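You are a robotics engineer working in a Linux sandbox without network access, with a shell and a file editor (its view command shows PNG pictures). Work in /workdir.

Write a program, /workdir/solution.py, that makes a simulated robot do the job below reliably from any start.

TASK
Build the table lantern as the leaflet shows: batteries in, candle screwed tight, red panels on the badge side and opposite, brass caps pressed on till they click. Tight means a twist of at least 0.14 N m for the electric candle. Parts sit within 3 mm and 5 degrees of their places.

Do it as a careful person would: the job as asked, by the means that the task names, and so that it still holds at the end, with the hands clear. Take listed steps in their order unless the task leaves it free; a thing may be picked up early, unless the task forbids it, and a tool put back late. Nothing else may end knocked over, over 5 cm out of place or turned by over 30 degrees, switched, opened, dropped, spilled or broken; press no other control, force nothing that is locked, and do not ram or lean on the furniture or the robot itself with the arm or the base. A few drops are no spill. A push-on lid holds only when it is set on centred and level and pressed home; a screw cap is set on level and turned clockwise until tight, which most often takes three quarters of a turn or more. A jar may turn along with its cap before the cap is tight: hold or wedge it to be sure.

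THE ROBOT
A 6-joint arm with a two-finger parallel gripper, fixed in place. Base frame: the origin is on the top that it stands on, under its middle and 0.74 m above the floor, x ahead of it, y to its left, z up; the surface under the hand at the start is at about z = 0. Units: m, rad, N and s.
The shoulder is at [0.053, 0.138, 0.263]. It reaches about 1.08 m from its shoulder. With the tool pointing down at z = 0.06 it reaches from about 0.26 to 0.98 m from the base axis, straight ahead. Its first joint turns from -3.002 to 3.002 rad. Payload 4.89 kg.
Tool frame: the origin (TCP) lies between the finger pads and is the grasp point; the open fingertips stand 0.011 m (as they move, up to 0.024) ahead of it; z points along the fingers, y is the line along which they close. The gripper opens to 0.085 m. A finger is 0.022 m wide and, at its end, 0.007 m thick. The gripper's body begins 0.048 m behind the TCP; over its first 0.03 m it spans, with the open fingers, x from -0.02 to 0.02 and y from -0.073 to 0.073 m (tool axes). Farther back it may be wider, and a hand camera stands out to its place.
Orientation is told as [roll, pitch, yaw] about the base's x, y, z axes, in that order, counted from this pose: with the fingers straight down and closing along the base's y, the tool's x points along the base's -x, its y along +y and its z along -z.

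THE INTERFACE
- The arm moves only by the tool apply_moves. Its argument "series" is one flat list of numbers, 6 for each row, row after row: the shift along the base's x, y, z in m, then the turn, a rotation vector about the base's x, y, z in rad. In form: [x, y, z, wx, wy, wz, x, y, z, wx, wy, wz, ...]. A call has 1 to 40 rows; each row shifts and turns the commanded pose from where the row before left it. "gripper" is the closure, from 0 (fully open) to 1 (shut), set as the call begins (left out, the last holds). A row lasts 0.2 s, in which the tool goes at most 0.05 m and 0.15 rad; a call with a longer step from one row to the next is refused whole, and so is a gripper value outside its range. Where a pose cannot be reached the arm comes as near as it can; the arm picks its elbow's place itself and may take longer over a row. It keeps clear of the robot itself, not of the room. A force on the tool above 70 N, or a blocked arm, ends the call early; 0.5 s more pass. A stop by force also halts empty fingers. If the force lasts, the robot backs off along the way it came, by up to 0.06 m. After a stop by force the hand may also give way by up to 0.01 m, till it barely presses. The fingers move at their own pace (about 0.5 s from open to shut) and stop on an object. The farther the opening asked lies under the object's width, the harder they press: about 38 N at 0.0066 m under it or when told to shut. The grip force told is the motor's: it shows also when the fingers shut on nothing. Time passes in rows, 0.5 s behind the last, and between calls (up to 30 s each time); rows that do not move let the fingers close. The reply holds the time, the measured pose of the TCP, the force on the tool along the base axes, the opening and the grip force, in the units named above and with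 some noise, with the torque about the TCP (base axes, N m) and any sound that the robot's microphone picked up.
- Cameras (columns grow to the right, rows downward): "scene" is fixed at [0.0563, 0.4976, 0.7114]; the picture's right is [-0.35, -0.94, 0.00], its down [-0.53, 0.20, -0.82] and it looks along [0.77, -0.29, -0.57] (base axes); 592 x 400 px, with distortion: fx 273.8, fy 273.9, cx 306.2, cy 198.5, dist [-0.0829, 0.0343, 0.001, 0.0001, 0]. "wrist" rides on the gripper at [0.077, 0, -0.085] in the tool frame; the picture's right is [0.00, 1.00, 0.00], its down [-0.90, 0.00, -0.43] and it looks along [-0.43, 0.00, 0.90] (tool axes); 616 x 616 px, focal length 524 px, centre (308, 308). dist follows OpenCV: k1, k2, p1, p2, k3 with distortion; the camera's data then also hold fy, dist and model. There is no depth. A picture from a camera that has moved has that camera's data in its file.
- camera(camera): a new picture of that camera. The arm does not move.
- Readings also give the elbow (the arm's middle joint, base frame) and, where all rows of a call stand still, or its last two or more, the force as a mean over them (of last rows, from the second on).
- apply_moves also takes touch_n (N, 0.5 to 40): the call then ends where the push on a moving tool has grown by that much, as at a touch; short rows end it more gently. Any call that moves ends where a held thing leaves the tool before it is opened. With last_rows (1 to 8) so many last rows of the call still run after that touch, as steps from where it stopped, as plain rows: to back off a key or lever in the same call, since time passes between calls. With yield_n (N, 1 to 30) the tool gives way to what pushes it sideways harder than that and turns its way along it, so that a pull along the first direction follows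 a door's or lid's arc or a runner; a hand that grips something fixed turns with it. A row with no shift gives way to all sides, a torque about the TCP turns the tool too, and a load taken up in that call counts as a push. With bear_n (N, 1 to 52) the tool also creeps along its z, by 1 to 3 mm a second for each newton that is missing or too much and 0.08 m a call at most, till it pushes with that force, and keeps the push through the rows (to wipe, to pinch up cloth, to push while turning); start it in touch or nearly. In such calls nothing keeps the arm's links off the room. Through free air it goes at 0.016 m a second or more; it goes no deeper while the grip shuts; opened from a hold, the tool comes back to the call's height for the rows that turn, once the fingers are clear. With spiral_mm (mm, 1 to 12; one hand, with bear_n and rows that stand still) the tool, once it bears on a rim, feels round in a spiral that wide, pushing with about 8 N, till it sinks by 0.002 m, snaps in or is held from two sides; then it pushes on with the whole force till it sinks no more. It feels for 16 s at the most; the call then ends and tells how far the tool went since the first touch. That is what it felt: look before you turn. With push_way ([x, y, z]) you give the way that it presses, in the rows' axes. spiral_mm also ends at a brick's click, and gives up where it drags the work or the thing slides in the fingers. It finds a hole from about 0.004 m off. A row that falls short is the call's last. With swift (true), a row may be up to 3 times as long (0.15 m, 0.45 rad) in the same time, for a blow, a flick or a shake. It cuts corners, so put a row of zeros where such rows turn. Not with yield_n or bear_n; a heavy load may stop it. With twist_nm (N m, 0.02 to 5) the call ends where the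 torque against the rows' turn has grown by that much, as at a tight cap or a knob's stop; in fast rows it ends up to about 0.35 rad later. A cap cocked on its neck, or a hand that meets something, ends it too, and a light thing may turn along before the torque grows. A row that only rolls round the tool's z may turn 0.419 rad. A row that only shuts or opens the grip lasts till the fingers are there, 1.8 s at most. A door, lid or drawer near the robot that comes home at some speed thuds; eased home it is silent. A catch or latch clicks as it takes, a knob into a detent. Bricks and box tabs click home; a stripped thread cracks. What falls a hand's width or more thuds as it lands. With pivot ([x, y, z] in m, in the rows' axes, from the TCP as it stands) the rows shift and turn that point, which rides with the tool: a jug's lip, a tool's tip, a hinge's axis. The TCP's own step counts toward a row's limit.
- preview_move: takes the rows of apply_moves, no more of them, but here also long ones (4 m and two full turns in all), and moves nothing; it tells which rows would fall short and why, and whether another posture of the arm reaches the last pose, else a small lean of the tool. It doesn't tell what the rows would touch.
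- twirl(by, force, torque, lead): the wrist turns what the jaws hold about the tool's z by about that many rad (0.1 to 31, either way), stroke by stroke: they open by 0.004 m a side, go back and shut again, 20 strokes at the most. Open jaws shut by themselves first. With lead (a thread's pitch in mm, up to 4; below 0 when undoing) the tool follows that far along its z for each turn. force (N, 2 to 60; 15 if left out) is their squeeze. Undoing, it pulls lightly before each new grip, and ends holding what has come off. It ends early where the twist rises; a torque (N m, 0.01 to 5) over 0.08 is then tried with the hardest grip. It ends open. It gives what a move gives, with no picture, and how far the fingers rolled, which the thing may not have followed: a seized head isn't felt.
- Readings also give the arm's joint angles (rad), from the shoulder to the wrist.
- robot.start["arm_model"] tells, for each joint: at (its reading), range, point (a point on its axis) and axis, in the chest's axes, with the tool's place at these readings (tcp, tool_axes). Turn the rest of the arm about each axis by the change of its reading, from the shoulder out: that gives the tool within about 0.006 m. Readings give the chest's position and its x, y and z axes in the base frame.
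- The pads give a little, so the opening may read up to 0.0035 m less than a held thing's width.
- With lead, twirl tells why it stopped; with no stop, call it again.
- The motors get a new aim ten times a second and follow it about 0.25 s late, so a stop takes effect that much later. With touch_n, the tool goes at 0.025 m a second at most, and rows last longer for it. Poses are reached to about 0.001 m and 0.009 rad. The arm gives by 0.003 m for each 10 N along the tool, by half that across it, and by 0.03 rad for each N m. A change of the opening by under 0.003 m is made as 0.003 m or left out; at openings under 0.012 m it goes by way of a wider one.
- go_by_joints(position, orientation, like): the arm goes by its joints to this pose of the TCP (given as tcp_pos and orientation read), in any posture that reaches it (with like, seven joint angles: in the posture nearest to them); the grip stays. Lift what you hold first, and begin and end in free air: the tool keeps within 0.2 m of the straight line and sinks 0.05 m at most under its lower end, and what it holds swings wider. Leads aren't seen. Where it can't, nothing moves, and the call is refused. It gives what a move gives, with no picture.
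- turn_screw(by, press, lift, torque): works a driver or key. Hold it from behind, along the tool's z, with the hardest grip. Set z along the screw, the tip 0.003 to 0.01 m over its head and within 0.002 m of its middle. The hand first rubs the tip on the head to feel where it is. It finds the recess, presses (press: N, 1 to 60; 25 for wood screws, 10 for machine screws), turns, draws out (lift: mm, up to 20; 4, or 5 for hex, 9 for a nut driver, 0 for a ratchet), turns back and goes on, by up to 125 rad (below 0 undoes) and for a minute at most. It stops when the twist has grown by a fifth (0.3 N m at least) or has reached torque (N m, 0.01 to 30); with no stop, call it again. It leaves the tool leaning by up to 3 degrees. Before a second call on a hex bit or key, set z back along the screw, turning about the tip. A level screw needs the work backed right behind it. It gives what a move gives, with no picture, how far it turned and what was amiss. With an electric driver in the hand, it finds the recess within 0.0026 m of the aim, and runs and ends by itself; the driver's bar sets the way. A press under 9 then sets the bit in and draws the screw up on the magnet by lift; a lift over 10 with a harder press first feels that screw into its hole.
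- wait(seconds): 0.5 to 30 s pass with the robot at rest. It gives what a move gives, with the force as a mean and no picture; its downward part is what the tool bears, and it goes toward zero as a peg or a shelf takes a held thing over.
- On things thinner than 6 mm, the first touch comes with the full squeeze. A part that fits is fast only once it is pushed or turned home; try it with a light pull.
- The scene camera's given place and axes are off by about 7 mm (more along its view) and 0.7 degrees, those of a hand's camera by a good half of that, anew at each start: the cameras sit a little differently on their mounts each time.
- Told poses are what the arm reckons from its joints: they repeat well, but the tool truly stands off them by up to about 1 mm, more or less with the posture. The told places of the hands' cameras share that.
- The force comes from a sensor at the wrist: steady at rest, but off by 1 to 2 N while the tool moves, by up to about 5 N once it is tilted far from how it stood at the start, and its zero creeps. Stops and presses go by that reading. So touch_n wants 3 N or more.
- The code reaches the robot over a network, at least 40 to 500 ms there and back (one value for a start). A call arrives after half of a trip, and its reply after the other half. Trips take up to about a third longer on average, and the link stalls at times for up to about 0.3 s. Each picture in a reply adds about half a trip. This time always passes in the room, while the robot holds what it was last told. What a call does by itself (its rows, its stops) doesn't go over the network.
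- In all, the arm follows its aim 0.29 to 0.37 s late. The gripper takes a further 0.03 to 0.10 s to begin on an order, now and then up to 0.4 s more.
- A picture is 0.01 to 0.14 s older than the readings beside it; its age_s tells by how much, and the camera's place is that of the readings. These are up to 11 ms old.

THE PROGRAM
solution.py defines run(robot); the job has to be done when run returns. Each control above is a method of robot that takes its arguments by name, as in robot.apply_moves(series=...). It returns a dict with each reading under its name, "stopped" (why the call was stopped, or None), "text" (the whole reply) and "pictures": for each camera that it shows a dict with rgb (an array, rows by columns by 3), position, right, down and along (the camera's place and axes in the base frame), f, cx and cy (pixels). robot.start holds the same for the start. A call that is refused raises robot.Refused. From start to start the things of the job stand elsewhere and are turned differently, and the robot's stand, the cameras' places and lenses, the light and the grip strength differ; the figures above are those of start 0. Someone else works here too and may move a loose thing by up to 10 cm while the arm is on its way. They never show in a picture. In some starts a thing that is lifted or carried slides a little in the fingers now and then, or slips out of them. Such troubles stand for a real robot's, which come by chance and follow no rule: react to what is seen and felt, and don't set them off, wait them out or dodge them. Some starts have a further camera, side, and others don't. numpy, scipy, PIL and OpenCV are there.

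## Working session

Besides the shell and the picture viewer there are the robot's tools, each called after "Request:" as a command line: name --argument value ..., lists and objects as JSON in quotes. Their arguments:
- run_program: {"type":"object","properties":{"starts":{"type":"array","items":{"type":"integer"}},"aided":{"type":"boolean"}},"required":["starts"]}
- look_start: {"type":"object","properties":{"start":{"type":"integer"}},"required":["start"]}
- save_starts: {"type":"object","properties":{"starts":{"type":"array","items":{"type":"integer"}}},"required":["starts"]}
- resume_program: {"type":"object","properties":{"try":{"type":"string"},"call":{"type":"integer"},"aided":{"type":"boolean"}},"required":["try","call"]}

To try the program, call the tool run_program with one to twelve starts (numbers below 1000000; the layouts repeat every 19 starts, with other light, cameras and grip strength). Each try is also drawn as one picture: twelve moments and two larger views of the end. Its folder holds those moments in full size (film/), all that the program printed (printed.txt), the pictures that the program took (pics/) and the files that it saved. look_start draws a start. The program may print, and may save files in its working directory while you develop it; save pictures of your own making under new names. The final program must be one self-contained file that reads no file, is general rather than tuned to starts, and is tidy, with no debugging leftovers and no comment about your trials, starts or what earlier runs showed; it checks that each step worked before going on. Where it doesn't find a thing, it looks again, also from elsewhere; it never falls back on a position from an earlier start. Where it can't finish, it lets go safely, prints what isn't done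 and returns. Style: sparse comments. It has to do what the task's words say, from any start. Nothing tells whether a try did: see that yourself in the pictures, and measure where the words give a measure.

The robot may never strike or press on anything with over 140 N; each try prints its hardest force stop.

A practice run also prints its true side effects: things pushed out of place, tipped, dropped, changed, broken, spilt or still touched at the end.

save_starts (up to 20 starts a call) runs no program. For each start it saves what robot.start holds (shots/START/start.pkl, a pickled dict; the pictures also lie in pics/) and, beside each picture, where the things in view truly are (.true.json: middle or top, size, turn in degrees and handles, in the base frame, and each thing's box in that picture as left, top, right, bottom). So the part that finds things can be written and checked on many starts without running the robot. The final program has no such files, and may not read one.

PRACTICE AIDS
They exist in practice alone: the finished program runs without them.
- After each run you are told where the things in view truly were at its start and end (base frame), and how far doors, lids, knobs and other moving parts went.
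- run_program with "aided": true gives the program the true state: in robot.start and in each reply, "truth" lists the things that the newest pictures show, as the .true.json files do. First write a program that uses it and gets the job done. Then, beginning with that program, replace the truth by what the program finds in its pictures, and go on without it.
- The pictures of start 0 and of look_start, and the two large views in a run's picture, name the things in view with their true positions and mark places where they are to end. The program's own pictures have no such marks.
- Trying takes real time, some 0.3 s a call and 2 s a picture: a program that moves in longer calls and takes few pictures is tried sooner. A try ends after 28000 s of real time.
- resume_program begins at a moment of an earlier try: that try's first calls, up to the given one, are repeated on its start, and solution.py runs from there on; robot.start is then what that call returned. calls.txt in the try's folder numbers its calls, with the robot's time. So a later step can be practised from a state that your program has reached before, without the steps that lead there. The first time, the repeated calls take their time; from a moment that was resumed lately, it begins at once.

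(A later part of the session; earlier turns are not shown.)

```bash
cd /workdir && cp fin_100.py solution.py && grep -H "cap tops" runs/*/printed.txt | cut -c1-150; sed -n 256,340p src/j_handler.py; ls runs/101_start1059 runs/101_start1059/film; ls runs/101_start1059/pics | tail -5
```

```text
runs/062_start1019/printed.txt:cap tops over their clicked height, mm: [0.8 0.7 0.7 0.9] new click: False
runs/063_start1012/printed.txt:cap tops over their clicked height, mm: [1.  0.9 1.  1.2] new click: False
runs/064_start1013/printed.txt:cap tops over their clicked height, mm: [0.9 0.8 0.8 0.7] new click: False
runs/065_start1014/printed.txt:cap tops over their clicked height, mm: [0.8 1.  0.8 0.9] new click: False
runs/066_start1015/printed.txt:cap tops over their clicked height, mm: [1.2 1.2 1.1 0.9] new click: False
runs/067_start1016/printed.txt:cap tops over their clicked height, mm: [0.8 0.9 0.9 0.8] new click: False
runs/068_start1017/printed.txt:cap tops over their clicked height, mm: [1.4 1.5 1.3 1.2] new click: False
runs/069_start1018/printed.txt:cap tops over their clicked height, mm: [0.7 0.8 0.9 0.8] new click: False
runs/070_start1020/printed.txt:cap tops over their clicked height, mm: [0.8 0.7 0.6 0.7] new click: False
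runs/071_start1021/printed.txt:cap tops over their clicked height, mm: [2.1 2.1 2.3 2.1] new click: False
runs/072_start1022/printed.txt:cap tops over their clicked height, mm: [0.7 0.8 0.6 0.8] new click: False
runs/073_start1023/printed.txt:cap tops over their clicked height, mm: [1.5 1.6 1.6 1.3] new click: False
runs/074_start1021/printed.txt:frame handle, then cap tops, over their due height, mm: [4.5 2.  2.4 2.2 2.3] new click: False
runs/075_start1017/printed.txt:frame handle, then cap tops, over their due height, mm: [3.5 1.5 1.2 1.3 1.2] new click: False
runs/102_start1059/printed.txt:cap tops over their clicked height, mm: [1.3 1.2 1.3 1.4] new click: False
runs/103_start1054/printed.txt:cap tops over their clicked height, mm: [0.6 0.6 0.8 0.6] new click: False
    def press(self, part):
        """Pushes a seated part home with the shut fingers."""
        arm = self.arm
        self.open_to(0)
        ridge = np.linspace(-0.015, 0.015, 31) if part.kind in ("panel", "strip", "frame") else np.zeros(1)
        top = carry(part.seat.pose, ridge[:, None] * EX + part.shape.bounds[1][2] * EZ)
        spot, space = carry(self.base.pose, top.mean(0)), self.space(part)
        rise = max(INSIDE[part.kind] + 0.008, HEADROOM) * EZ
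        for lean in (0, 0.12, 0.24, 0.36):
            axes = rot(EZ * bearing(spot)) @ rot(-EY * lean)
            poses = [backed(pose(spot - 0.009 * EZ, axes @ rot(EZ * yaw) @ DOWN), fingertip(0) + 0.009)
                     for yaw in np.arange(12) * PI / 6]
            costs = [awkwardness(space, T, shifted(T, rise)) + 0.05 * apart(T, arm.aim)[1] for T in poses]
            if min(costs) < np.inf:
                break
        else:
            raise Trouble(f"no way to press on the {part.kind}")
        touching = inverse(self.base.pose) @ poses[np.argmin(costs)]
        self.go(shifted(self.base.pose @ touching, rise))
        self.move_lantern(self.see_lantern(self.snap()))
        touching = self.base.pose @ touching

        def proud():
            ahead = carry(inverse(arm.tool) @ self.base.pose, top)
            return ahead[np.all(np.abs(ahead[:, :2]) < (0.011, 0.007), axis=1), 2].min(initial=1) - fingertip(0)

        def home():
            if part.kind == "cap":
                return arm.clicked and proud() < 0.0016
            return proud() < (0.0003 if part.kind == "battery" else 0.001)

        arm.through((shifted(touching, 0.015 * EZ), 0.004), (shifted(touching, -0.008 * EZ), 0.0015), touch_n=4)
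        log('PRESS', part.kind, lean, proud() * 1e3)  # DEV
        present = proud() > -0.004
        done = present and (home() or self.push(touching, 50 if part.kind in ROUND else 20, home) or proud() < 0.0012)
        log('  pressed', done, proud() * 1e3)  # DEV
        arm.fly(straight(arm.aim, shifted(touching, rise), 0.01))
        if not present:
            self.felt_empty.append(part.seat)
            self.forget(part)
        if not done:
            raise Trouble(f"the {part.kind} is not home")

    def screw(self, candle):
        """Turns the candle clockwise, stroke by stroke, until it holds the twist."""
        arm, grip, opening = self.arm, grips(candle)[0], 0.064
        self.open_to(opening)

        def stroke():
            space, spot = self.space(candle), carry(candle.pose, grip.tool[:3, 3])
            poses = [pose(spot, rot(-EZ * a) @ DOWN) for a in np.arange(52) * PI / 13]
            runs = [list(run) for free, run in itertools.groupby(poses, lambda T: space.gap(T) > 0.004) if free]
            if not runs or max(map(len, runs)) < 3:
                raise Trouble("no room to turn the candle")
            return max(runs, key=len)

        self.go(backed(stroke()[0], STANDOFF))
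        self.see_candle(candle)
        way, total, twist = stroke(), 0.0, 0.0
        idle = arm.twist
        if not self.close_on(way[0], grip):
            self.forget(candle)
            raise Trouble("the candle is not on its socket")
        while True:
            start = arm.reading["joint angles"][-1]
            sinking = [shifted(T, -THREAD_PITCH * k / 26 * EZ) for k, T in enumerate(way)]
            if arm.follow(sinking[1:], twist_nm=0.1):
                while twist < TIGHT and joints_for(way[-1])[5] - arm.reading["joint angles"][-1] > 0.07:
                    arm.follow([arm.aim @ turned(EZ, 0.06)])
                    twist = arm.twist - idle
                    log('  twist', total + arm.reading["joint angles"][-1] - start, twist)  # DEV
            total += arm.reading["joint angles"][-1] - start
            log('SCREW', total, arm.twist - idle, arm.force)  # DEV
            arm.grip(opening)
            if twist >= TIGHT or total > 8 * PI:
                break
            way = [shifted(T, (sinking[-1] - way[-1])[:3, 3]) for T in way]
            arm.fly(way[::-1])
            idle = arm.twist
            arm.grip(0)
        arm.fly(straight(arm.aim, backed(arm.aim, STANDOFF), 0.02))
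        candle.pose = self.base.pose @ pose(0.0355 * EZ)
        if twist < TIGHT or self.see_candle(candle) < THREAD_PITCH:
            raise Trouble("the candle does not tighten")

runs/101_start1059:
calls.txt
film
film.png
pics
printed.txt
solution.py

runs/101_start1059/film:
00_0s.png
01_35s.png
02_119s.png
03_154s.png
04_222s.png
05_310s.png
06_437s.png
07_619s.png
08_858s.png
09_1004s.png
10_1179s.png
11_1339s.png
568_wrist.png
575_wrist.json
575_wrist.png
581_wrist.json
581_wrist.png
```

```bash
cd /workdir && tail -3 runs/101_start1059/calls.txt; cat > endm.py <<'E'
import sys,glob,cv2,numpy as np
ims=[]
for d in sorted(sum((glob.glob(f'runs/{p}_*') for p in sys.argv[1:]),[])):
    f=cv2.imread(d+'/film.png'); a=cv2.imread(sorted(glob.glob(d+'/film/*.png'))[-1])
    a=cv2.resize(a,(533,360),interpolation=cv2.INTER_AREA); cv2.putText(a,d[-4:],(5,20),0,.7,(255,255,255),2); ims.append(a)
while len(ims)%3: ims.append(0*ims[0])
cv2.imwrite('v/a.png',np.vstack([np.hstack(ims[k:k+3]) for k in range(0,len(ims),3)]))
E
python3 endm.py 100 101
```

```text
534 1335.0 s apply_moves
535 1336.6 s apply_moves
536 1338.5 s apply_moves
```

View /workdir/v/a.png

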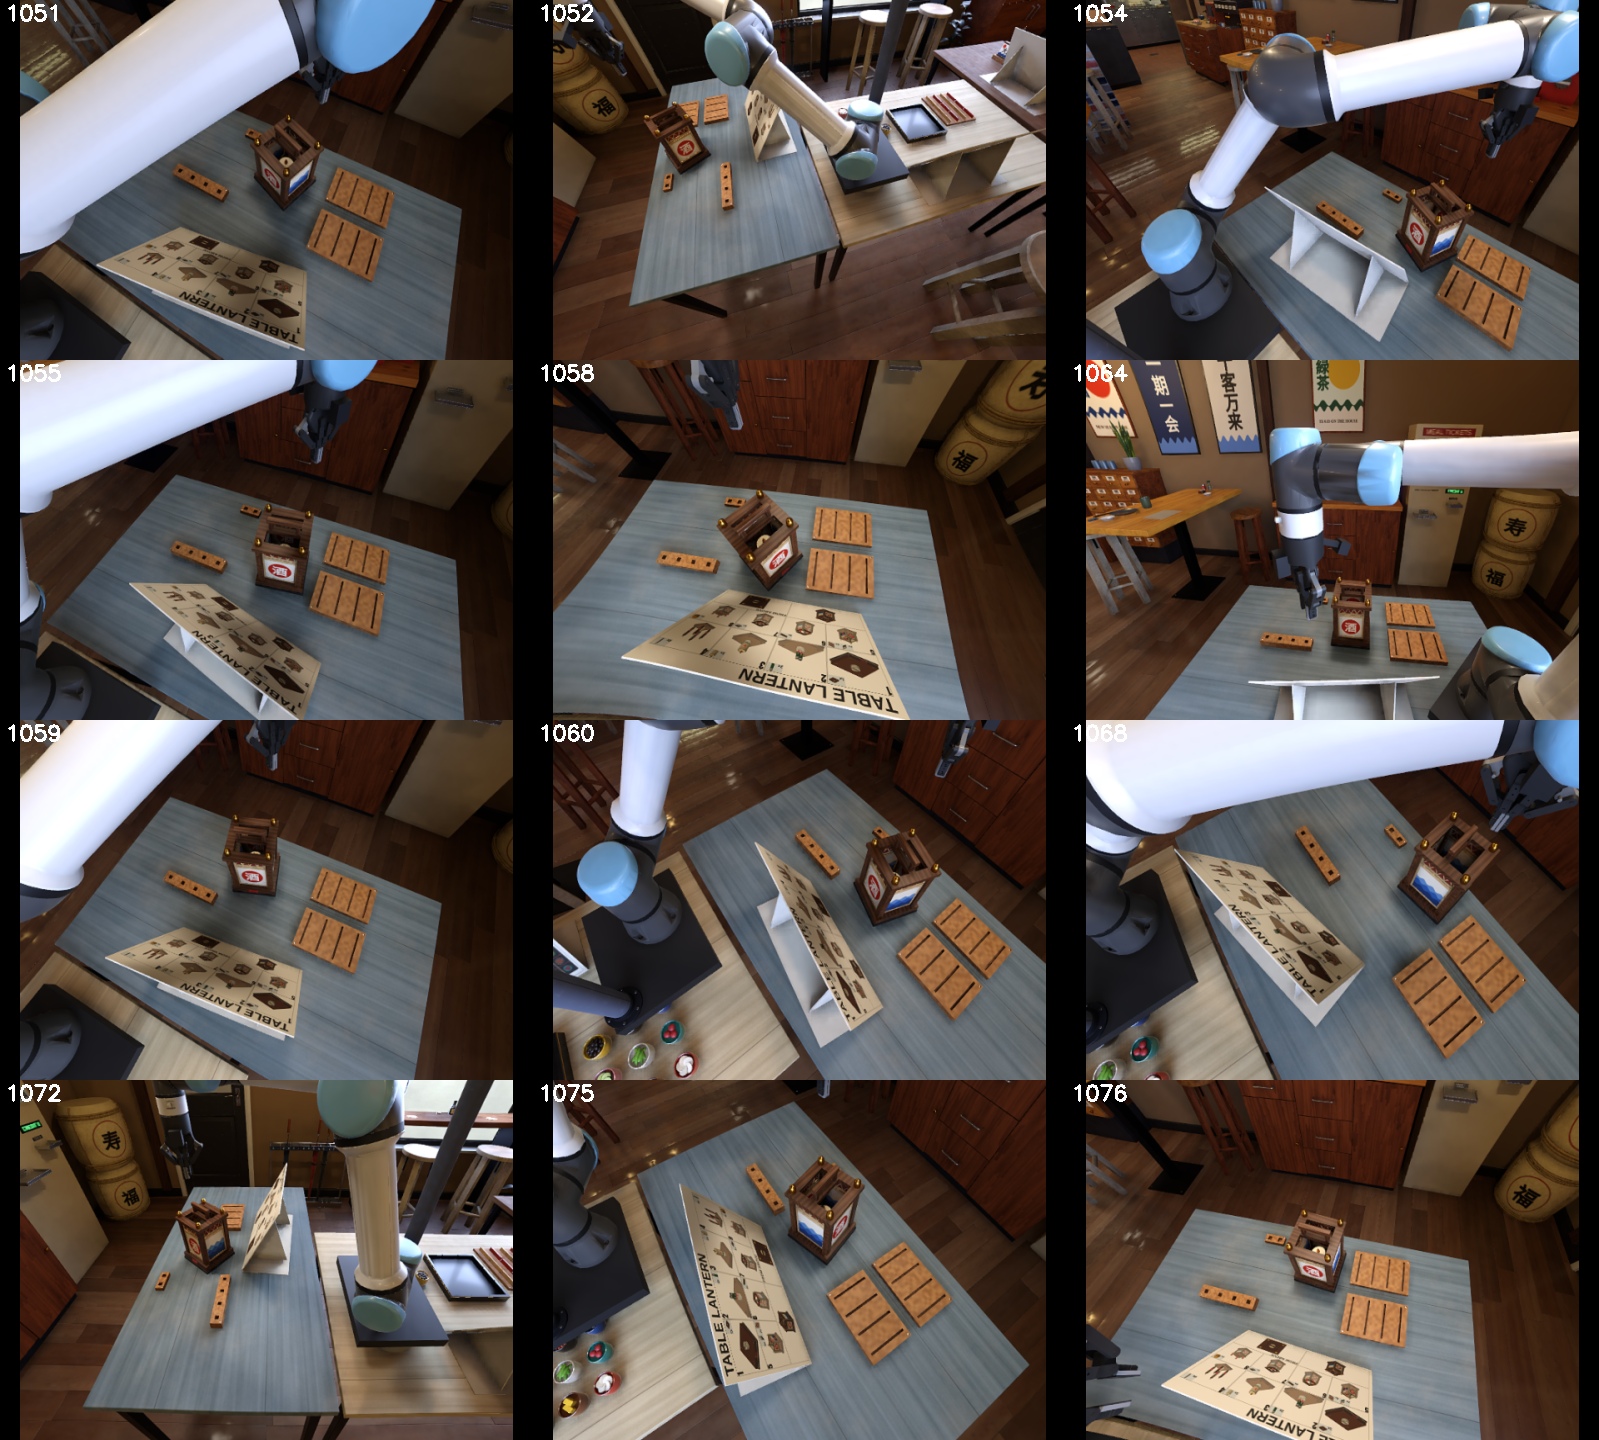

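```bash
cd /workdir && cmp solution.py fin_100.py && echo same
```

```text
same
```

Request:
run_program --starts '[1061,1062,1063,1065,1066,1067,1069]'

```text
start 1061: the program ran to its end; ended at 1153 s after 448 calls; force stops 0; side effects: none; picture: runs/104_start1061/film.png
truly, at the start (base frame, m): lantern base middle [0.716, -0.311, 0.048], turned 26.0 degrees; lantern battery middle [0.654, 0.116, 0.045], turned -105.0 degrees; lantern battery middle [0.795, -0.061, 0.045], turned -115.0 degrees; grooved post middle [0.59, -0.148, 0.122], turned 90.0 degrees; grooved post middle [0.59, -0.092, 0.122], turned 180.0 degrees; grooved post middle [0.59, -0.038, 0.122], turned 90.0 degrees; grooved post middle [0.59, 0.017, 0.122], turned 0.0 degrees; red paper panel middle [0.63, -0.665, 0.08], turned 180.0 degrees; lattice strip middle [0.795, -0.663, 0.043], turned 180.0 degrees; blue paper panel middle [0.63, -0.61, 0.08], turned -180.0 degrees; lattice strip middle [0.795, -0.608, 0.043], turned 180.0 degrees; red paper panel middle [0.63, -0.555, 0.08], turned 180.0 degrees; lattice strip middle [0.795, -0.553, 0.043], turned 180.0 degrees; blue paper panel middle [0.63, -0.495, 0.08], turned -180.0 degrees; lattice strip middle [0.795, -0.498, 0.043], turned 180.0 degrees; lantern top frame middle [0.797, 0.093, 0.045], turned -118.0 degrees
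truly, at the end (base frame, m): lantern base middle [0.716, -0.311, 0.048], turned 26.0 degrees; lantern battery middle [0.708, -0.314, 0.08], turned -80.0 degrees; lantern battery middle [0.723, -0.307, 0.08], turned -89.0 degrees; grooved post middle [0.793, -0.338, 0.131], turned 116.0 degrees; grooved post middle [0.689, -0.388, 0.131], turned 26.0 degrees; grooved post middle [0.743, -0.233, 0.131], turned -154.0 degrees; grooved post middle [0.639, -0.284, 0.131], turned -64.0 degrees; red paper panel middle [0.741, -0.363, 0.111], turned 26.0 degrees; lattice strip middle [0.742, -0.363, 0.186], turned 26.0 degrees; blue paper panel middle [0.768, -0.286, 0.111], turned 116.0 degrees; lattice strip middle [0.768, -0.285, 0.186], turned 116.0 degrees; red paper panel middle [0.691, -0.258, 0.111], turned -154.0 degrees; lattice strip middle [0.664, -0.336, 0.186], turned -65.0 degrees; blue paper panel middle [0.664, -0.336, 0.111], turned -65.0 degrees; lattice strip middle [0.691, -0.258, 0.186], turned -154.0 degrees; lantern top frame middle [0.716, -0.311, 0.23], turned -155.0 degrees
setback: stopped in row 6: the held thing left the tool; the commanded pose is now the measured one
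setback: the cap slipped out of the fingers
the lantern is built

start 1062: the program ran to its end; ended at 1183 s after 475 calls; force stops 0; side effects: none; picture: runs/104_start1062/film.png
truly, at the start (base frame, m): lantern base middle [0.56, -0.365, 0.048], turned -99.0 degrees; lantern battery middle [0.682, -0.273, 0.045], turned 164.0 degrees; lantern battery middle [0.694, -0.125, 0.045], turned 8.0 degrees; grooved post middle [0.54, -0.148, 0.122], turned 90.0 degrees; grooved post middle [0.54, -0.092, 0.122], turned 180.0 degrees; grooved post middle [0.54, -0.038, 0.122], turned 90.0 degrees; grooved post middle [0.54, 0.017, 0.122], turned 0.0 degrees; red paper panel middle [0.58, -0.665, 0.08], turned 180.0 degrees; lattice strip middle [0.745, -0.662, 0.043], turned 180.0 degrees; blue paper panel middle [0.58, -0.61, 0.08], turned -180.0 degrees; lattice strip middle [0.745, -0.607, 0.043], turned 180.0 degrees; red paper panel middle [0.58, -0.555, 0.08], turned 180.0 degrees; lattice strip middle [0.745, -0.552, 0.043], turned 180.0 degrees; blue paper panel middle [0.58, -0.495, 0.08], turned -180.0 degrees; lattice strip middle [0.745, -0.497, 0.043], turned 180.0 degrees; lantern top frame middle [0.715, 0.137, 0.045], turned 145.0 degrees
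truly, at the end (base frame, m): lantern base middle [0.554, -0.358, 0.048], turned -99.0 degrees; grooved post middle [0.602, -0.425, 0.131], turned 81.0 degrees; grooved post middle [0.621, -0.311, 0.131], turned 171.0 degrees; grooved post middle [0.488, -0.407, 0.131], turned -9.0 degrees; grooved post middle [0.506, -0.292, 0.131], turned -100.0 degrees; red paper panel middle [0.611, -0.368, 0.111], turned 81.0 degrees; lattice strip middle [0.564, -0.302, 0.186], turned 171.0 degrees; blue paper panel middle [0.545, -0.416, 0.111], turned -9.0 degrees; lattice strip middle [0.497, -0.349, 0.186], turned -99.0 degrees; red paper panel middle [0.497, -0.349, 0.111], turned -99.0 degrees; lattice strip middle [0.611, -0.368, 0.186], turned 81.0 degrees; blue paper panel middle [0.564, -0.302, 0.111], turned 171.0 degrees; lattice strip middle [0.545, -0.416, 0.186], turned -9.0 degrees; lantern top frame middle [0.554, -0.359, 0.23], turned -99.0 degrees; electric candle middle [0.554, -0.358, 0.103], turned 29.0 degrees; corner cap middle [0.602, -0.425, 0.228], turned -130.0 degrees
setback: the lantern does not show where it was
the lantern is built

start 1063: the program ran to its end; ended at 1741 s after 658 calls; force stops 0; side effects: none; picture: runs/104_start1063/film.png
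truly, at the start (base frame, m): lantern base middle [0.678, -0.339, 0.048], turned 89.0 degrees; lantern battery middle [0.533, -0.09, 0.045], turned 171.0 degrees; lantern battery middle [0.784, -0.379, 0.045], turned -147.0 degrees; grooved post middle [0.59, -0.148, 0.122], turned 90.0 degrees; grooved post middle [0.59, -0.092, 0.122], turned 180.0 degrees; grooved post middle [0.59, -0.038, 0.122], turned 90.0 degrees; grooved post middle [0.59, 0.017, 0.122], turned 0.0 degrees; red paper panel middle [0.63, -0.665, 0.08], turned 180.0 degrees; lattice strip middle [0.795, -0.662, 0.043], turned 180.0 degrees; blue paper panel middle [0.63, -0.61, 0.08], turned -180.0 degrees; lattice strip middle [0.795, -0.607, 0.043], turned 180.0 degrees; red paper panel middle [0.63, -0.555, 0.08], turned 180.0 degrees; lattice strip middle [0.795, -0.552, 0.043], turned 180.0 degrees; blue paper panel middle [0.63, -0.495, 0.08], turned -180.0 degrees; lattice strip middle [0.795, -0.497, 0.043], turned 180.0 degrees; lantern top frame middle [0.711, 0.058, 0.045], turned 103.0 degrees
truly, at the end (base frame, m): lantern base middle [0.593, -0.384, 0.048], turned 95.0 degrees; grooved post middle [0.646, -0.322, 0.131], turned -176.0 degrees; grooved post middle [0.54, -0.447, 0.131], turned 6.0 degrees; grooved post middle [0.531, -0.331, 0.131], turned -85.0 degrees; red paper panel middle [0.651, -0.38, 0.111], turned 94.0 degrees; red paper panel middle [0.535, -0.388, 0.111], turned -86.0 degrees; lattice strip middle [0.535, -0.389, 0.186], turned -86.0 degrees; blue paper panel middle [0.589, -0.326, 0.111], turned -176.0 degrees; lantern top frame middle [0.593, -0.384, 0.23], turned 95.0 degrees; electric candle middle [0.593, -0.384, 0.103], turned 106.0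 degrees; corner cap middle [0.54, -0.447, 0.228], turned -113.0 degrees; corner cap middle [0.67, 0.11, 0.031], turned 61.0 degrees; corner cap middle [0.552, -0.263, 0.029], turned -114.0 degrees; corner cap middle [0.656, -0.437, 0.228], turned -69.0 degrees
setback: the lantern does not show where it was
setback: the lantern does not show where it was
setback: the cap does not go into its seat
setback: the cap does not go into its seat
setback: the cap does not go into its seat
setback: the cap does not go into its seat
setback: the cap does not go into its seat
setback: the lantern does not show where it was
setback: the lantern is not to be seen
setback: the cap has turned in the fingers
setback: the cap has turned in the fingers
setback: the cap has turned in the fingers
setback: the cap has turned in the fingers
setback: the cap has turned in the fingers
setback: the cap has turned in the fingers
setback: the cap has turned in the fingers
setback: the cap has turned in the fingers
setback: the cap has turned in the fingers
setback: the cap has turned in the fingers
not done: 2 x cap not fitted

start 1065: the program ran to its end; ended at 1403 s after 531 calls; force stops 0; side effects: none; picture: runs/104_start1065/film.png
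truly, at the start (base frame, m): lantern base middle [0.68, -0.32, 0.048], turned 90.0 degrees; lantern battery middle [0.893, 0.029, 0.045], turned -117.0 degrees; lantern battery middle [0.862, -0.25, 0.045], turned 68.0 degrees; grooved post middle [0.59, -0.148, 0.122], turned 90.0 degrees; grooved post middle [0.59, -0.092, 0.122], turned 180.0 degrees; grooved post middle [0.59, -0.038, 0.122], turned 90.0 degrees; grooved post middle [0.59, 0.017, 0.122], turned 0.0 degrees; red paper panel middle [0.63, -0.665, 0.08], turned 180.0 degrees; lattice strip middle [0.795, -0.662, 0.043], turned 180.0 degrees; blue paper panel middle [0.63, -0.61, 0.08], turned -180.0 degrees; lattice strip middle [0.795, -0.607, 0.043], turned 180.0 degrees; red paper panel middle [0.63, -0.555, 0.08], turned 180.0 degrees; lattice strip middle [0.795, -0.552, 0.043], turned 180.0 degrees; blue paper panel middle [0.63, -0.495, 0.08], turned -180.0 degrees; lattice strip middle [0.795, -0.497, 0.043], turned 180.0 degrees; lantern top frame middle [0.754, 0.057, 0.045], turned 38.0 degrees
truly, at the end (base frame, m): lantern base middle [0.68, -0.32, 0.048], turned 90.0 degrees; grooved post middle [0.738, -0.378, 0.131], turned 90.0 degrees; grooved post middle [0.738, -0.262, 0.131], turned -180.0 degrees; grooved post middle [0.622, -0.378, 0.131], turned 0.0 degrees; grooved post middle [0.622, -0.262, 0.131], turned -90.0 degrees; red paper panel middle [0.738, -0.32, 0.111], turned 90.0 degrees; lattice strip middle [0.622, -0.321, 0.186], turned -90.0 degrees; blue paper panel middle [0.68, -0.378, 0.111], turned 0.0 degrees; lattice strip middle [0.738, -0.32, 0.186], turned 90.0 degrees; red paper panel middle [0.622, -0.32, 0.111], turned -90.0 degrees; lattice strip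 middle [0.68, -0.378, 0.186], turned 0.0 degrees; blue paper panel middle [0.68, -0.262, 0.111], turned -180.0 degrees; lattice strip middle [0.68, -0.262, 0.186], turned -180.0 degrees; lantern top frame middle [0.679, -0.32, 0.23], turned 90.0 degrees; electric candle middle [0.68, -0.32, 0.103], turned -94.0 degrees; corner cap middle [0.622, -0.378, 0.228], turned -88.0 degrees
setback: the post does not go into its seat
setback: stopped in row 40: the held thing left the tool; the commanded pose is now the measured one
setback: the cap slipped out of the fingers
the lantern is built

start 1066: the program ran to its end; ended at 1286 s after 516 calls; force stops 0; side effects: none; picture: runs/104_start1066/film.png
truly, at the start (base frame, m): lantern base middle [0.694, -0.346, 0.048], turned -115.0 degrees; lantern battery middle [0.67, -0.207, 0.045], turned 152.0 degrees; lantern battery middle [0.805, -0.176, 0.045], turned -50.0 degrees; grooved post middle [0.59, -0.148, 0.122], turned 90.0 degrees; grooved post middle [0.59, -0.092, 0.122], turned 180.0 degrees; grooved post middle [0.59, -0.038, 0.122], turned 90.0 degrees; grooved post middle [0.59, 0.017, 0.122], turned 0.0 degrees; red paper panel middle [0.63, -0.665, 0.08], turned -180.0 degrees; lattice strip middle [0.795, -0.663, 0.043], turned -180.0 degrees; blue paper panel middle [0.63, -0.61, 0.08], turned -180.0 degrees; lattice strip middle [0.795, -0.608, 0.043], turned -180.0 degrees; red paper panel middle [0.63, -0.555, 0.08], turned -180.0 degrees; lattice strip middle [0.795, -0.553, 0.043], turned -180.0 degrees; blue paper panel middle [0.63, -0.495, 0.08], turned -180.0 degrees; lattice strip middle [0.795, -0.498, 0.043], turned -180.0 degrees; lantern top frame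 middle [0.811, 0.104, 0.045], turned 74.0 degrees
truly, at the end (base frame, m): lantern base middle [0.694, -0.346, 0.048], turned -115.0 degrees; grooved post middle [0.723, -0.423, 0.131], turned 65.0 degrees; grooved post middle [0.771, -0.317, 0.131], turned 156.0 degrees; grooved post middle [0.617, -0.375, 0.131], turned -25.0 degrees; grooved post middle [0.666, -0.269, 0.131], turned -114.0 degrees; red paper panel middle [0.747, -0.37, 0.111], turned 65.0 degrees; lattice strip middle [0.641, -0.322, 0.186], turned -115.0 degrees; blue paper panel middle [0.67, -0.399, 0.111], turned -25.0 degrees; lattice strip middle [0.747, -0.37, 0.186], turned 66.0 degrees; red paper panel middle [0.641, -0.322, 0.111], turned -114.0 degrees; lattice strip middle [0.67, -0.399, 0.186], turned -25.0 degrees; blue paper panel middle [0.719, -0.293, 0.111], turned -25.0 degrees; lattice strip middle [0.718, -0.293, 0.186], turned -24.0 degrees; lantern top frame middle [0.694, -0.346, 0.23], turned 66.0 degrees; electric candle middle [0.694, -0.346, 0.103], turned 61.0 degrees; corner cap middle [0.771, -0.317, 0.228], turned -52.0 degrees
setback: stopped in row 8: the held thing left the tool; the commanded pose is now the measured one
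setback: the strip slipped out of the fingers
setback: the cap has shifted
setback: stopped in row 5: the held thing left the tool; the commanded pose is now the measured one
setback: the cap slipped out of the fingers
setback: stopped in row 25: the held thing left the tool; the commanded pose is now the measured one
setback: the cap slipped out of the fingers
setback: no cap can be reached
setback: no cap can be reached
setback: no cap can be reached
setback: no cap can be reached
setback: no cap can be reached
setback: no cap can be reached
setback: no cap can be reached
setback: no cap can be reached
setback: no cap can be reached
setback: no cap can be reached
setback: no cap can be reached
setback: no cap can be reached
setback: no cap can be reached
setback: no cap can be reached
setback: no cap can be reached
not done: 1 x cap not fitted

start 1067: the program ran to its end; ended at 1291 s after 552 calls; force stops 0; side effects: none; picture: runs/104_start1067/film.png
truly, at the start (base frame, m): lantern base middle [0.66, -0.329, 0.048], turned 171.0 degrees; lantern battery middle [0.545, -0.209, 0.045], turned 152.0 degrees; lantern battery middle [0.847, -0.224, 0.045], turned -47.0 degrees; grooved post middle [0.59, -0.148, 0.122], turned 90.0 degrees; grooved post middle [0.59, -0.092, 0.122], turned 180.0 degrees; grooved post middle [0.59, -0.038, 0.122], turned 90.0 degrees; grooved post middle [0.59, 0.017, 0.122], turned 0.0 degrees; red paper panel middle [0.63, -0.665, 0.08], turned 180.0 degrees; lattice strip middle [0.795, -0.662, 0.043], turned 180.0 degrees; blue paper panel middle [0.63, -0.61, 0.08], turned -180.0 degrees; lattice strip middle [0.795, -0.607, 0.043], turned 180.0 degrees; red paper panel middle [0.63, -0.555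, 0.08], turned 180.0 degrees; lattice strip middle [0.795, -0.552, 0.043], turned 180.0 degrees; blue paper panel middle [0.63, -0.495, 0.08], turned -180.0 degrees; lattice strip middle [0.795, -0.497, 0.043], turned 180.0 degrees; lantern top frame middle [0.764, -0.026, 0.045], turned 97.0 degrees
truly, at the end (base frame, m): lantern base middle [0.658, -0.331, 0.048], turned 170.0 degrees; lantern battery middle [0.651, -0.33, 0.081], turned -31.0 degrees; lantern battery middle [0.668, -0.333, 0.081], turned 125.0 degrees; grooved post middle [0.705, -0.398, 0.131], turned 81.0 degrees; grooved post middle [0.725, -0.284, 0.131], turned 170.0 degrees; grooved post middle [0.591, -0.378, 0.131], turned -10.0 degrees; grooved post middle [0.611, -0.264, 0.131], turned -100.0 degrees; red paper panel middle [0.648, -0.388, 0.111], turned -10.0 degrees; lattice strip middle [0.601, -0.322, 0.186], turned 80.0 degrees; blue paper panel middle [0.715, -0.341, 0.111], turned 80.0 degrees; lattice strip middle [0.715, -0.342, 0.186], turned 80.0 degrees; red paper panel middle [0.668, -0.274, 0.111], turned 170.0 degrees; lattice strip middle [0.648, -0.388, 0.186], turned -10.0 degrees; blue paper panel middle [0.601, -0.322, 0.111], turned -100.0 degrees; lattice strip middle [0.668, -0.274, 0.186], turned 170.0 degrees; lantern top frame middle [0.658, -0.331, 0.23], turned 170.0 degrees
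setback: stopped in row 7: the held thing left the tool; the commanded pose is now the measured one
setback: the strip slipped out of the fingers
setback: stopped in row 12: the held thing left the tool; the commanded pose is now the measured one
setback: the cap slipped out of the fingers
the lantern is built

start 1069: the program ran to its end; ended at 1210 s after 464 calls; force stops 0; side effects: none; picture: runs/104_start1069/film.png
truly, at the start (base frame, m): lantern base middle [0.613, -0.31, 0.048], turned -173.0 degrees; lantern battery middle [0.796, -0.224, 0.045], turned 29.0 degrees; lantern battery middle [0.878, -0.162, 0.045], turned 173.0 degrees; grooved post middle [0.59, -0.148, 0.122], turned 90.0 degrees; grooved post middle [0.59, -0.092, 0.122], turned 180.0 degrees; grooved post middle [0.59, -0.038, 0.122], turned 90.0 degrees; grooved post middle [0.59, 0.017, 0.122], turned 0.0 degrees; red paper panel middle [0.63, -0.665, 0.08], turned 180.0 degrees; lattice strip middle [0.795, -0.663, 0.043], turned 180.0 degrees; blue paper panel middle [0.63, -0.61, 0.08], turned -180.0 degrees; lattice strip middle [0.795, -0.608, 0.043], turned 180.0 degrees; red paper panel middle [0.63, -0.555, 0.08], turned 180.0 degrees; lattice strip middle [0.795, -0.553, 0.043], turned 180.0 degrees; blue paper panel middle [0.63, -0.495, 0.08], turned -180.0 degrees; lattice strip middle [0.795, -0.498, 0.043], turned 180.0 degrees; lantern top frame middle [0.79, 0.117, 0.045], turned -105.0 degrees
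truly, at the end (base frame, m): lantern base middle [0.608, -0.309, 0.048], turned -173.0 degrees; lantern battery middle [0.6, -0.31, 0.08], turned -144.0 degrees; lantern battery middle [0.617, -0.308, 0.08], turned -1.0 degrees; grooved post middle [0.673, -0.359, 0.131], turned 98.0 degrees; grooved post middle [0.659, -0.244, 0.131], turned -173.0 degrees; grooved post middle [0.558, -0.374, 0.131], turned 7.0 degrees; grooved post middle [0.544, -0.258, 0.131], turned -83.0 degrees; red paper panel middle [0.616, -0.366, 0.111], turned 7.0 degrees; lattice strip middle [0.551, -0.316, 0.186], turned -83.0 degrees; blue paper panel middle [0.665, -0.302, 0.111], turned 97.0 degrees; lattice strip middle [0.666, -0.302, 0.186], turned 97.0 degrees; red paper panel middle [0.601, -0.251, 0.111], turned -173.0 degrees; lattice strip middle [0.616, -0.366, 0.186], turned 7.0 degrees; blue paper panel middle [0.551, -0.316, 0.111], turned -83.0 degrees; lattice strip middle [0.602, -0.251, 0.186], turned -173.0 degrees; lantern top frame middle [0.608, -0.309, 0.23], turned 7.0 degrees
the lantern is built
```

View /workdir/runs/104_start1063/film.png

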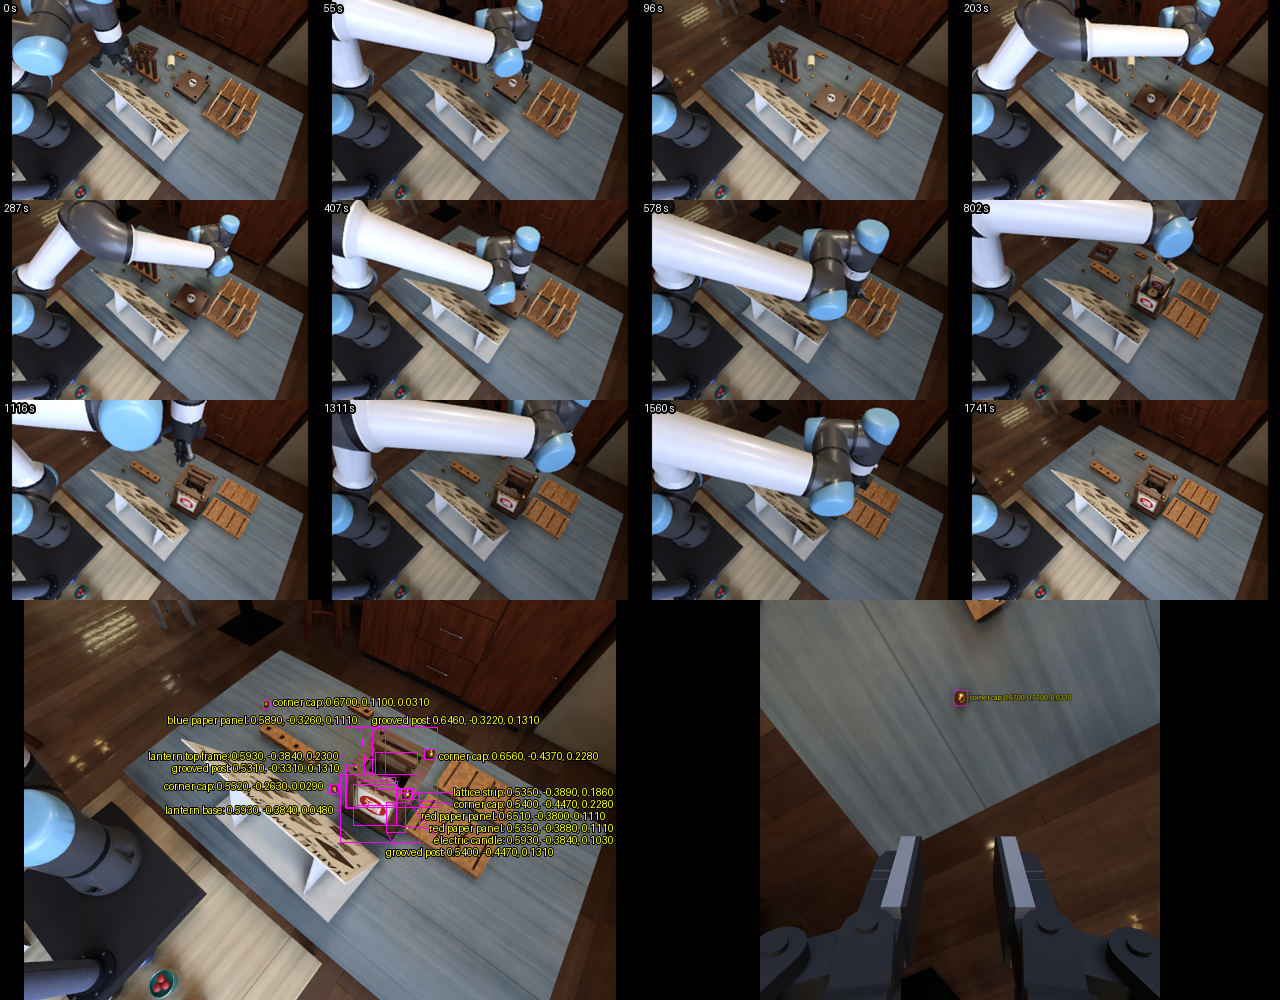

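View /workdir/runs/104_start1066/film.png

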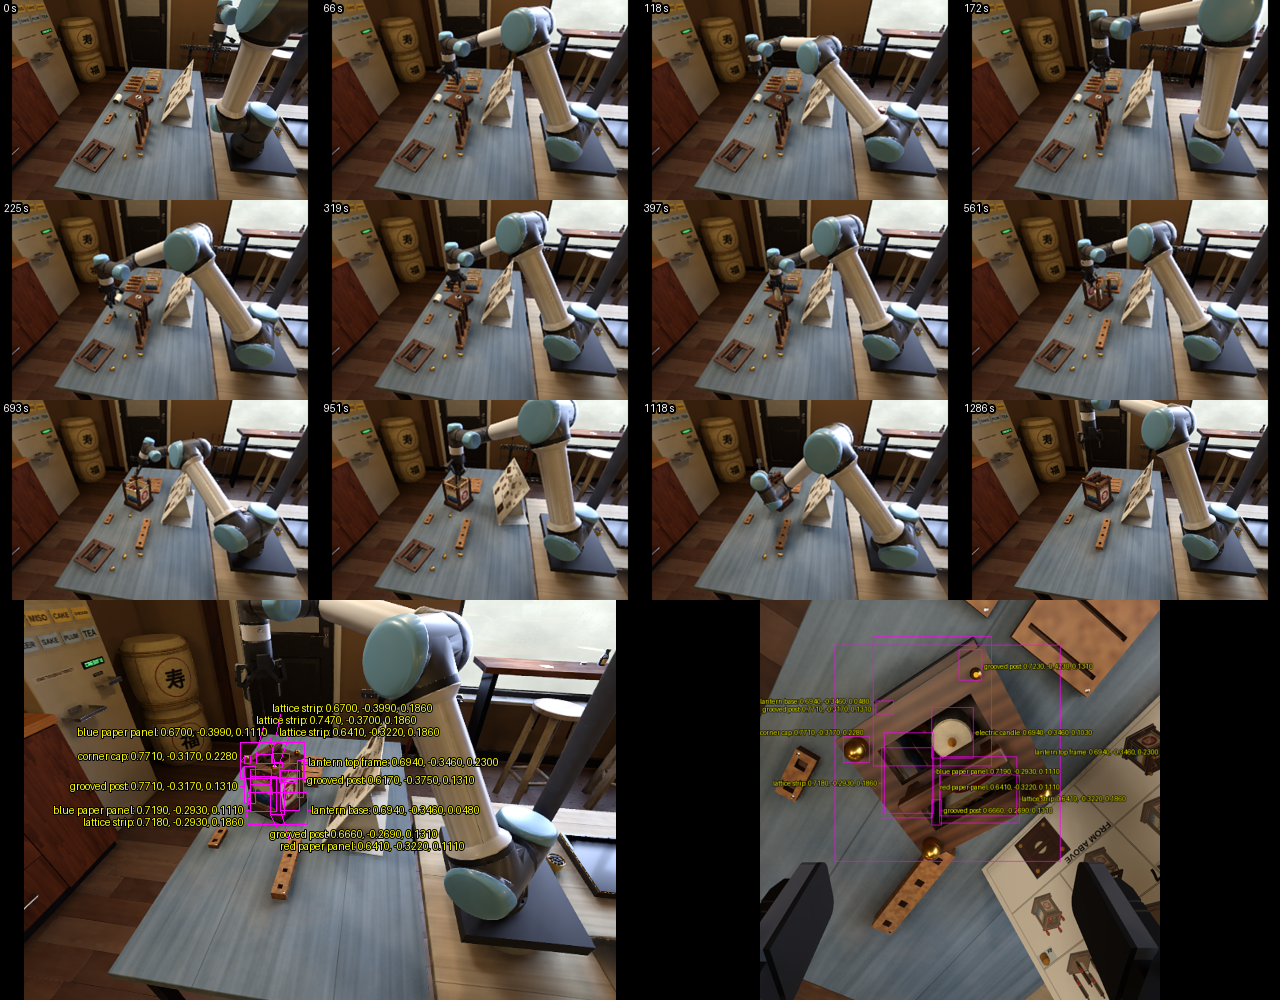

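```bash
cd /workdir; sed -n 147,185p src/i_finder.py; sed -n 88,185p src/j_handler.py; grep -n "def follow_lantern" -A22 src/k_job.py; cat mp.py; ls runs/104_start1063/pics | grep png | tr '\n' ' ' | sed 's/_wrist.png//g'
```

```text
    def lantern_shape(self):
        back = inverse(self.base.pose)
        return Assembly([(t.shape, back @ t.pose) for t in [self.base] + self.seated])

    def move_lantern(self, T):
        change = level(*T[:2, 3], self.scene.z, heading(T[:3, 0])) @ inverse(self.base.pose)
        for thing in [self.base] + self.seated:
            thing.pose = change @ thing.pose

    def see_lantern(self, view):
        """The base's pose as this view shows it. A poor view will do only after a check from elsewhere."""
        found = fit(self.lantern_shape(), self.base.pose, [view], (0.002, 0.002, 0.0002, 0, 0, 0.01),
                    self.scene.but(self.base, *self.seated), reach=0.003)
        log('  lantern', diff(inverse(self.base.pose) @ found.pose), found.score, found.count)  # DEV
        if found.support > 1.5:
            return found.pose
        if self.base_checked:
            return self.base.pose
        self.base_moved = True
        raise Trouble("the lantern does not show where it was")

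    def find_lantern(self):
        base, views = self.base, []
        shape, others = self.lantern_shape(), self.scene.but(base, self.held, *self.seated)
        for _ in range(4):
            views.append(self.look(base.pose[None, :3, 3] + 0.1 * EZ, 0.38, views, [base] + self.seated))
            plan, fits = Plan(views, base.pose[:2, 3] - 0.3, base.pose[:2, 3] + 0.3), []
            for T in plan.matches(shape, level(0, 0, self.scene.z), PI / 2, 4) + [base.pose]:
                nearest = min((T @ turned(EZ, k * PI / 2) for k in range(4)), key=lambda P: apart(P, base.pose)[1])
                badged = facing_badge(nearest, views, others)
                fits.append(fit(shape, nearest if badged is None else badged, views, ON_TABLE, others, reach=0.006))
            best = max(fits, key=lambda f: f.score * (f.count > 100))
            log('find lantern', desc(best.pose), best.score, best.count)  # DEV
            if best.score > 0.42 and len(views) > 1:
                self.move_lantern(best.pose)
                self.base_moved, self.base_checked = False, True
                return
        raise Trouble("the lantern is not to be seen")

        if found.score > 0.4:
            part.pose, self.hold = found.pose, inverse(tool) @ found.pose

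    def check_hold(self, goal):
        """Makes sure that the held part can still be lowered straight to the goal. Returns the view taken."""
        self.check_grip()
        view = self.snap()
        self.see_hold(view.without_load())
        if apart(self.held.pose, goal)[1] > 0.3 or joints_for(self.over(goal, 0), LEEWAY / 2) is None:
            raise Trouble(f"the {self.held.kind} has turned in the fingers")
        return view

    def release(self):
        arm = self.arm
        self.held, self.base_checked = None, False
        arm.grip(self.held_width + 0.008)
        arm.fly(straight(arm.aim, backed(arm.tool, RETREAT), 0.02))

    def over(self, goal, height):
        """The tool's pose with the held part this far over the goal."""
        return shifted(goal, height * EZ) @ inverse(self.hold)

    def height_over(self, goal):
        return (self.arm.tool @ self.hold - goal)[2, 3]

    def lower(self, goal, *stages):
        """Lowers the held part through these heights, each with its stride, until it meets something."""
        gentle = 6 if self.held.kind in PLATES else 10
        self.arm.through(*[(self.over(goal, height), stride) for height, stride in stages], touch_n=gentle)
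        log('  lower', diff(inverse(goal) @ self.arm.tool @ self.hold), self.arm.force)  # DEV

    def enter(self, goal, inside, feel_round):
        """Lowers the held part past the rim of its seat. Returns whether it got below that height."""
        self.lower(goal, (self.height_over(goal) - 0.002, 0.002), (inside - 0.007, 0.002))
        if feel_round and self.height_over(goal) > inside:
            self.check_grip()
            self.arm.follow([self.arm.aim] * 2, bear_n=8, spiral_mm=3, push_way=[0.0, 0.0, -1.0])
            log('  spiral', diff(inverse(goal) @ self.arm.tool @ self.hold), self.arm.force)  # DEV
        return self.height_over(goal) < inside

    def bring_home(self, goal):
        """Takes a part that has entered its seat to the bottom. Returns whether it is deep enough to be let go."""
        kind = self.held.kind
        if kind != "battery" and self.height_over(goal) > 0.003 and not self.grip_lost:
            self.lower(goal, (0.002, 0.005), (-0.008, 0.002))
        if kind in ROUND and self.height_over(goal) > 0.003 and not self.grip_lost:
            self.push(self.over(goal, 0), 30 if kind == "battery" else 12, lambda: self.height_over(goal) < 0.001)
        return kind in ("battery", "cap") or self.grip_lost or self.height_over(goal) < (0.02 if kind in PLATES else 0.007)

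    def push(self, target, limit, arrived):
        """Bears down by steps, steering against the arm's sideways give, until arrived() or the force limit."""
        arm, idle = self.arm, self.arm.force[2]
        for _ in range(80):
            if arrived() or arm.force[2] - idle > limit:
                break
            if arm.shift(np.r_[0.6 * (target - arm.tool)[:2, 3], -0.0025]):
                break
            log('    push', (arm.tool - target)[:3, 3] * 1e3, arm.force)  # DEV
        done = arrived()
        arm.line(arm.tool, 0.005)
        return done

    def aim_at(self, place, height):
        """Hovers over a place on the lantern until a picture agrees, and returns that place as seen."""
        for _ in range(3):
            self.arm.line(self.over(self.base.pose @ place, height), 0.005, touch_n=6)
            seen = self.see_lantern(self.check_hold(self.base.pose @ place))
            self.move_lantern(seen)
            if near(self.held.pose, shifted(seen @ place, height * EZ), 0.004, 0.04):
                break
        return seen @ place

    def insert(self, seats):
        """Puts the held part into one of these seats, or down again if this grip won't do."""
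        part = self.held
        entry, clear = ENTRY[part.kind], CLEAR[part.kind]
        _, k, goal = self.planner(part).putting([self.base.pose @ seat.pose for seat in seats], clear + HEADROOM,
                                                inverse(self.hold), self.held_width, 0.002)
        if goal is None or not self.held_by_sides:
            self.set_down()
            raise Trouble(f"the {part.kind} has to be taken anew")
        place = inverse(self.base.pose) @ goal
        log('PUT', SEATS.index(seats[k]), joints_for(self.over(goal, 0)))  # DEV
        self.tried.append(self.over(goal, 0))
        self.go(self.over(goal, clear + HEADROOM))
        hover = entry if part.kind == "candle" else clear
        for attempt in range(3):
            goal = self.aim_at(place, hover + 0.006)
            self.arm.clicked = False
            if self.enter(goal, INSIDE[part.kind], attempt > 0 or part.kind == "candle") and self.bring_home(goal):
                part.seat, part.pose = seats[k], self.base.pose @ place
                part.secured = part.kind not in ROUND and not self.grip_lost and abs(self.height_over(goal)) < 0.0015
                return self.release()
            hover = entry if self.height_over(goal) < entry + 0.003 else max(clear, self.height_over(goal))
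        self.arm.line(self.over(goal, clear + HEADROOM), 0.005)
        self.set_down()
        raise Trouble(f"the {part.kind} does not go into its seat")

45:    def follow_lantern(self):
46-        """Finds the lantern again. If the bare base has gone elsewhere, room has to be made anew."""
47-        before = self.base.pose
48-        self.find_lantern()
49-        if not self.seated and not near(before, self.base.pose, 0.015, 0.15):
50-            self.chores = list(self.making_room)
51-
52-    def clear_caps(self):
53-        """Moves away caps that the finished lantern would shut in."""
54-        walls = lantern(self.base.pose, "post", "panel", "strip", "frame")
55-        staying = [t for t in self.scene.things if t.kind not in NEEDED] + walls
56-        for cap in self.scene.all("cap"):
57-            if not Planner(cap, staying, self.scene.table).can_take():
58-                move = self.planner(cap).detour(*self.goals(cap), walls)
59-                if move:
60-                    self.take(cap, move)
61-                    self.set_down(move.end)
62-
63-    def pick(self, parts):
64-        """Takes one of these parts for its seat, or else puts one in a handier place. Returns whether it did."""
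65-        for part in parts:
66-            move = self.planner(part).move(part.pose, *self.goals(part))
67-            if move:
import sys,glob,cv2,numpy as np
ims=[]
for a in sys.argv[1:]:
    r,ns=a.split(':'); d=glob.glob(f'runs/{r}*')[0]
    for n in ns.split(','):
        f=sorted(glob.glob(d+'/pics/*wrist.png'))[int(n)] if n[0]=='-' else f'{d}/pics/{int(n):03d}_wrist.png'
        im=cv2.resize(cv2.imread(f),(380,380),interpolation=cv2.INTER_AREA); cv2.putText(im,r[-4:]+' '+f[-13:-10],(4,16),0,.5,(0,255,255),1); ims.append(im)
c=min(len(ims),4 if len(ims) in(4,7,8) else 3)
while len(ims)%c: ims.append(0*ims[0])
cv2.imwrite('v/a.png',np.vstack([np.hstack(ims[i:i+c]) for i in range(0,len(ims),c)]))
000_scene.png 000 005 007 010 012 014 017 019 022 024 026 030 032 035 037 041 047 049 052 054 056 059 061 063 066 068 071 073 076 078 082 085 088 090 092 095 097 100 102 104 107 109 111 114 116 118 121 123 125 128 131 138 157 176 178 182 189 203 208 216 222 239 242 249 256 263 270 277 284 291 298 306 314 321 329 335 342 349 356 364 380 382 385 391 399 405 412 419 433 435 438 445 452 458 465 476 482 485 487 490 493 497 503 509 515 517 519 522 527 532 538 544 551 561 567 570 574 580 586 592 594 597 601 607 613 619 622 626 628 630 636 642 648 650 652 655 657 659 661 663 665 667 671 675 679 683 687 691 695 699 703 707 709 
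```

```bash
cd /workdir && python3 mp.py 104_start1063:458,476,490,493,497,503,509,517,527,574,601,622 && cp v/a.png v/b.png && python3 mp.py 104_start1063:650,652,655,657,659,661,663,665,667,671,675,707 && cp v/a.png v/c.png && python3 mp.py 104_start1066:-9,-8,-7,-6,-5,-4,-3,-2,-1
```

```text
(no output)
```

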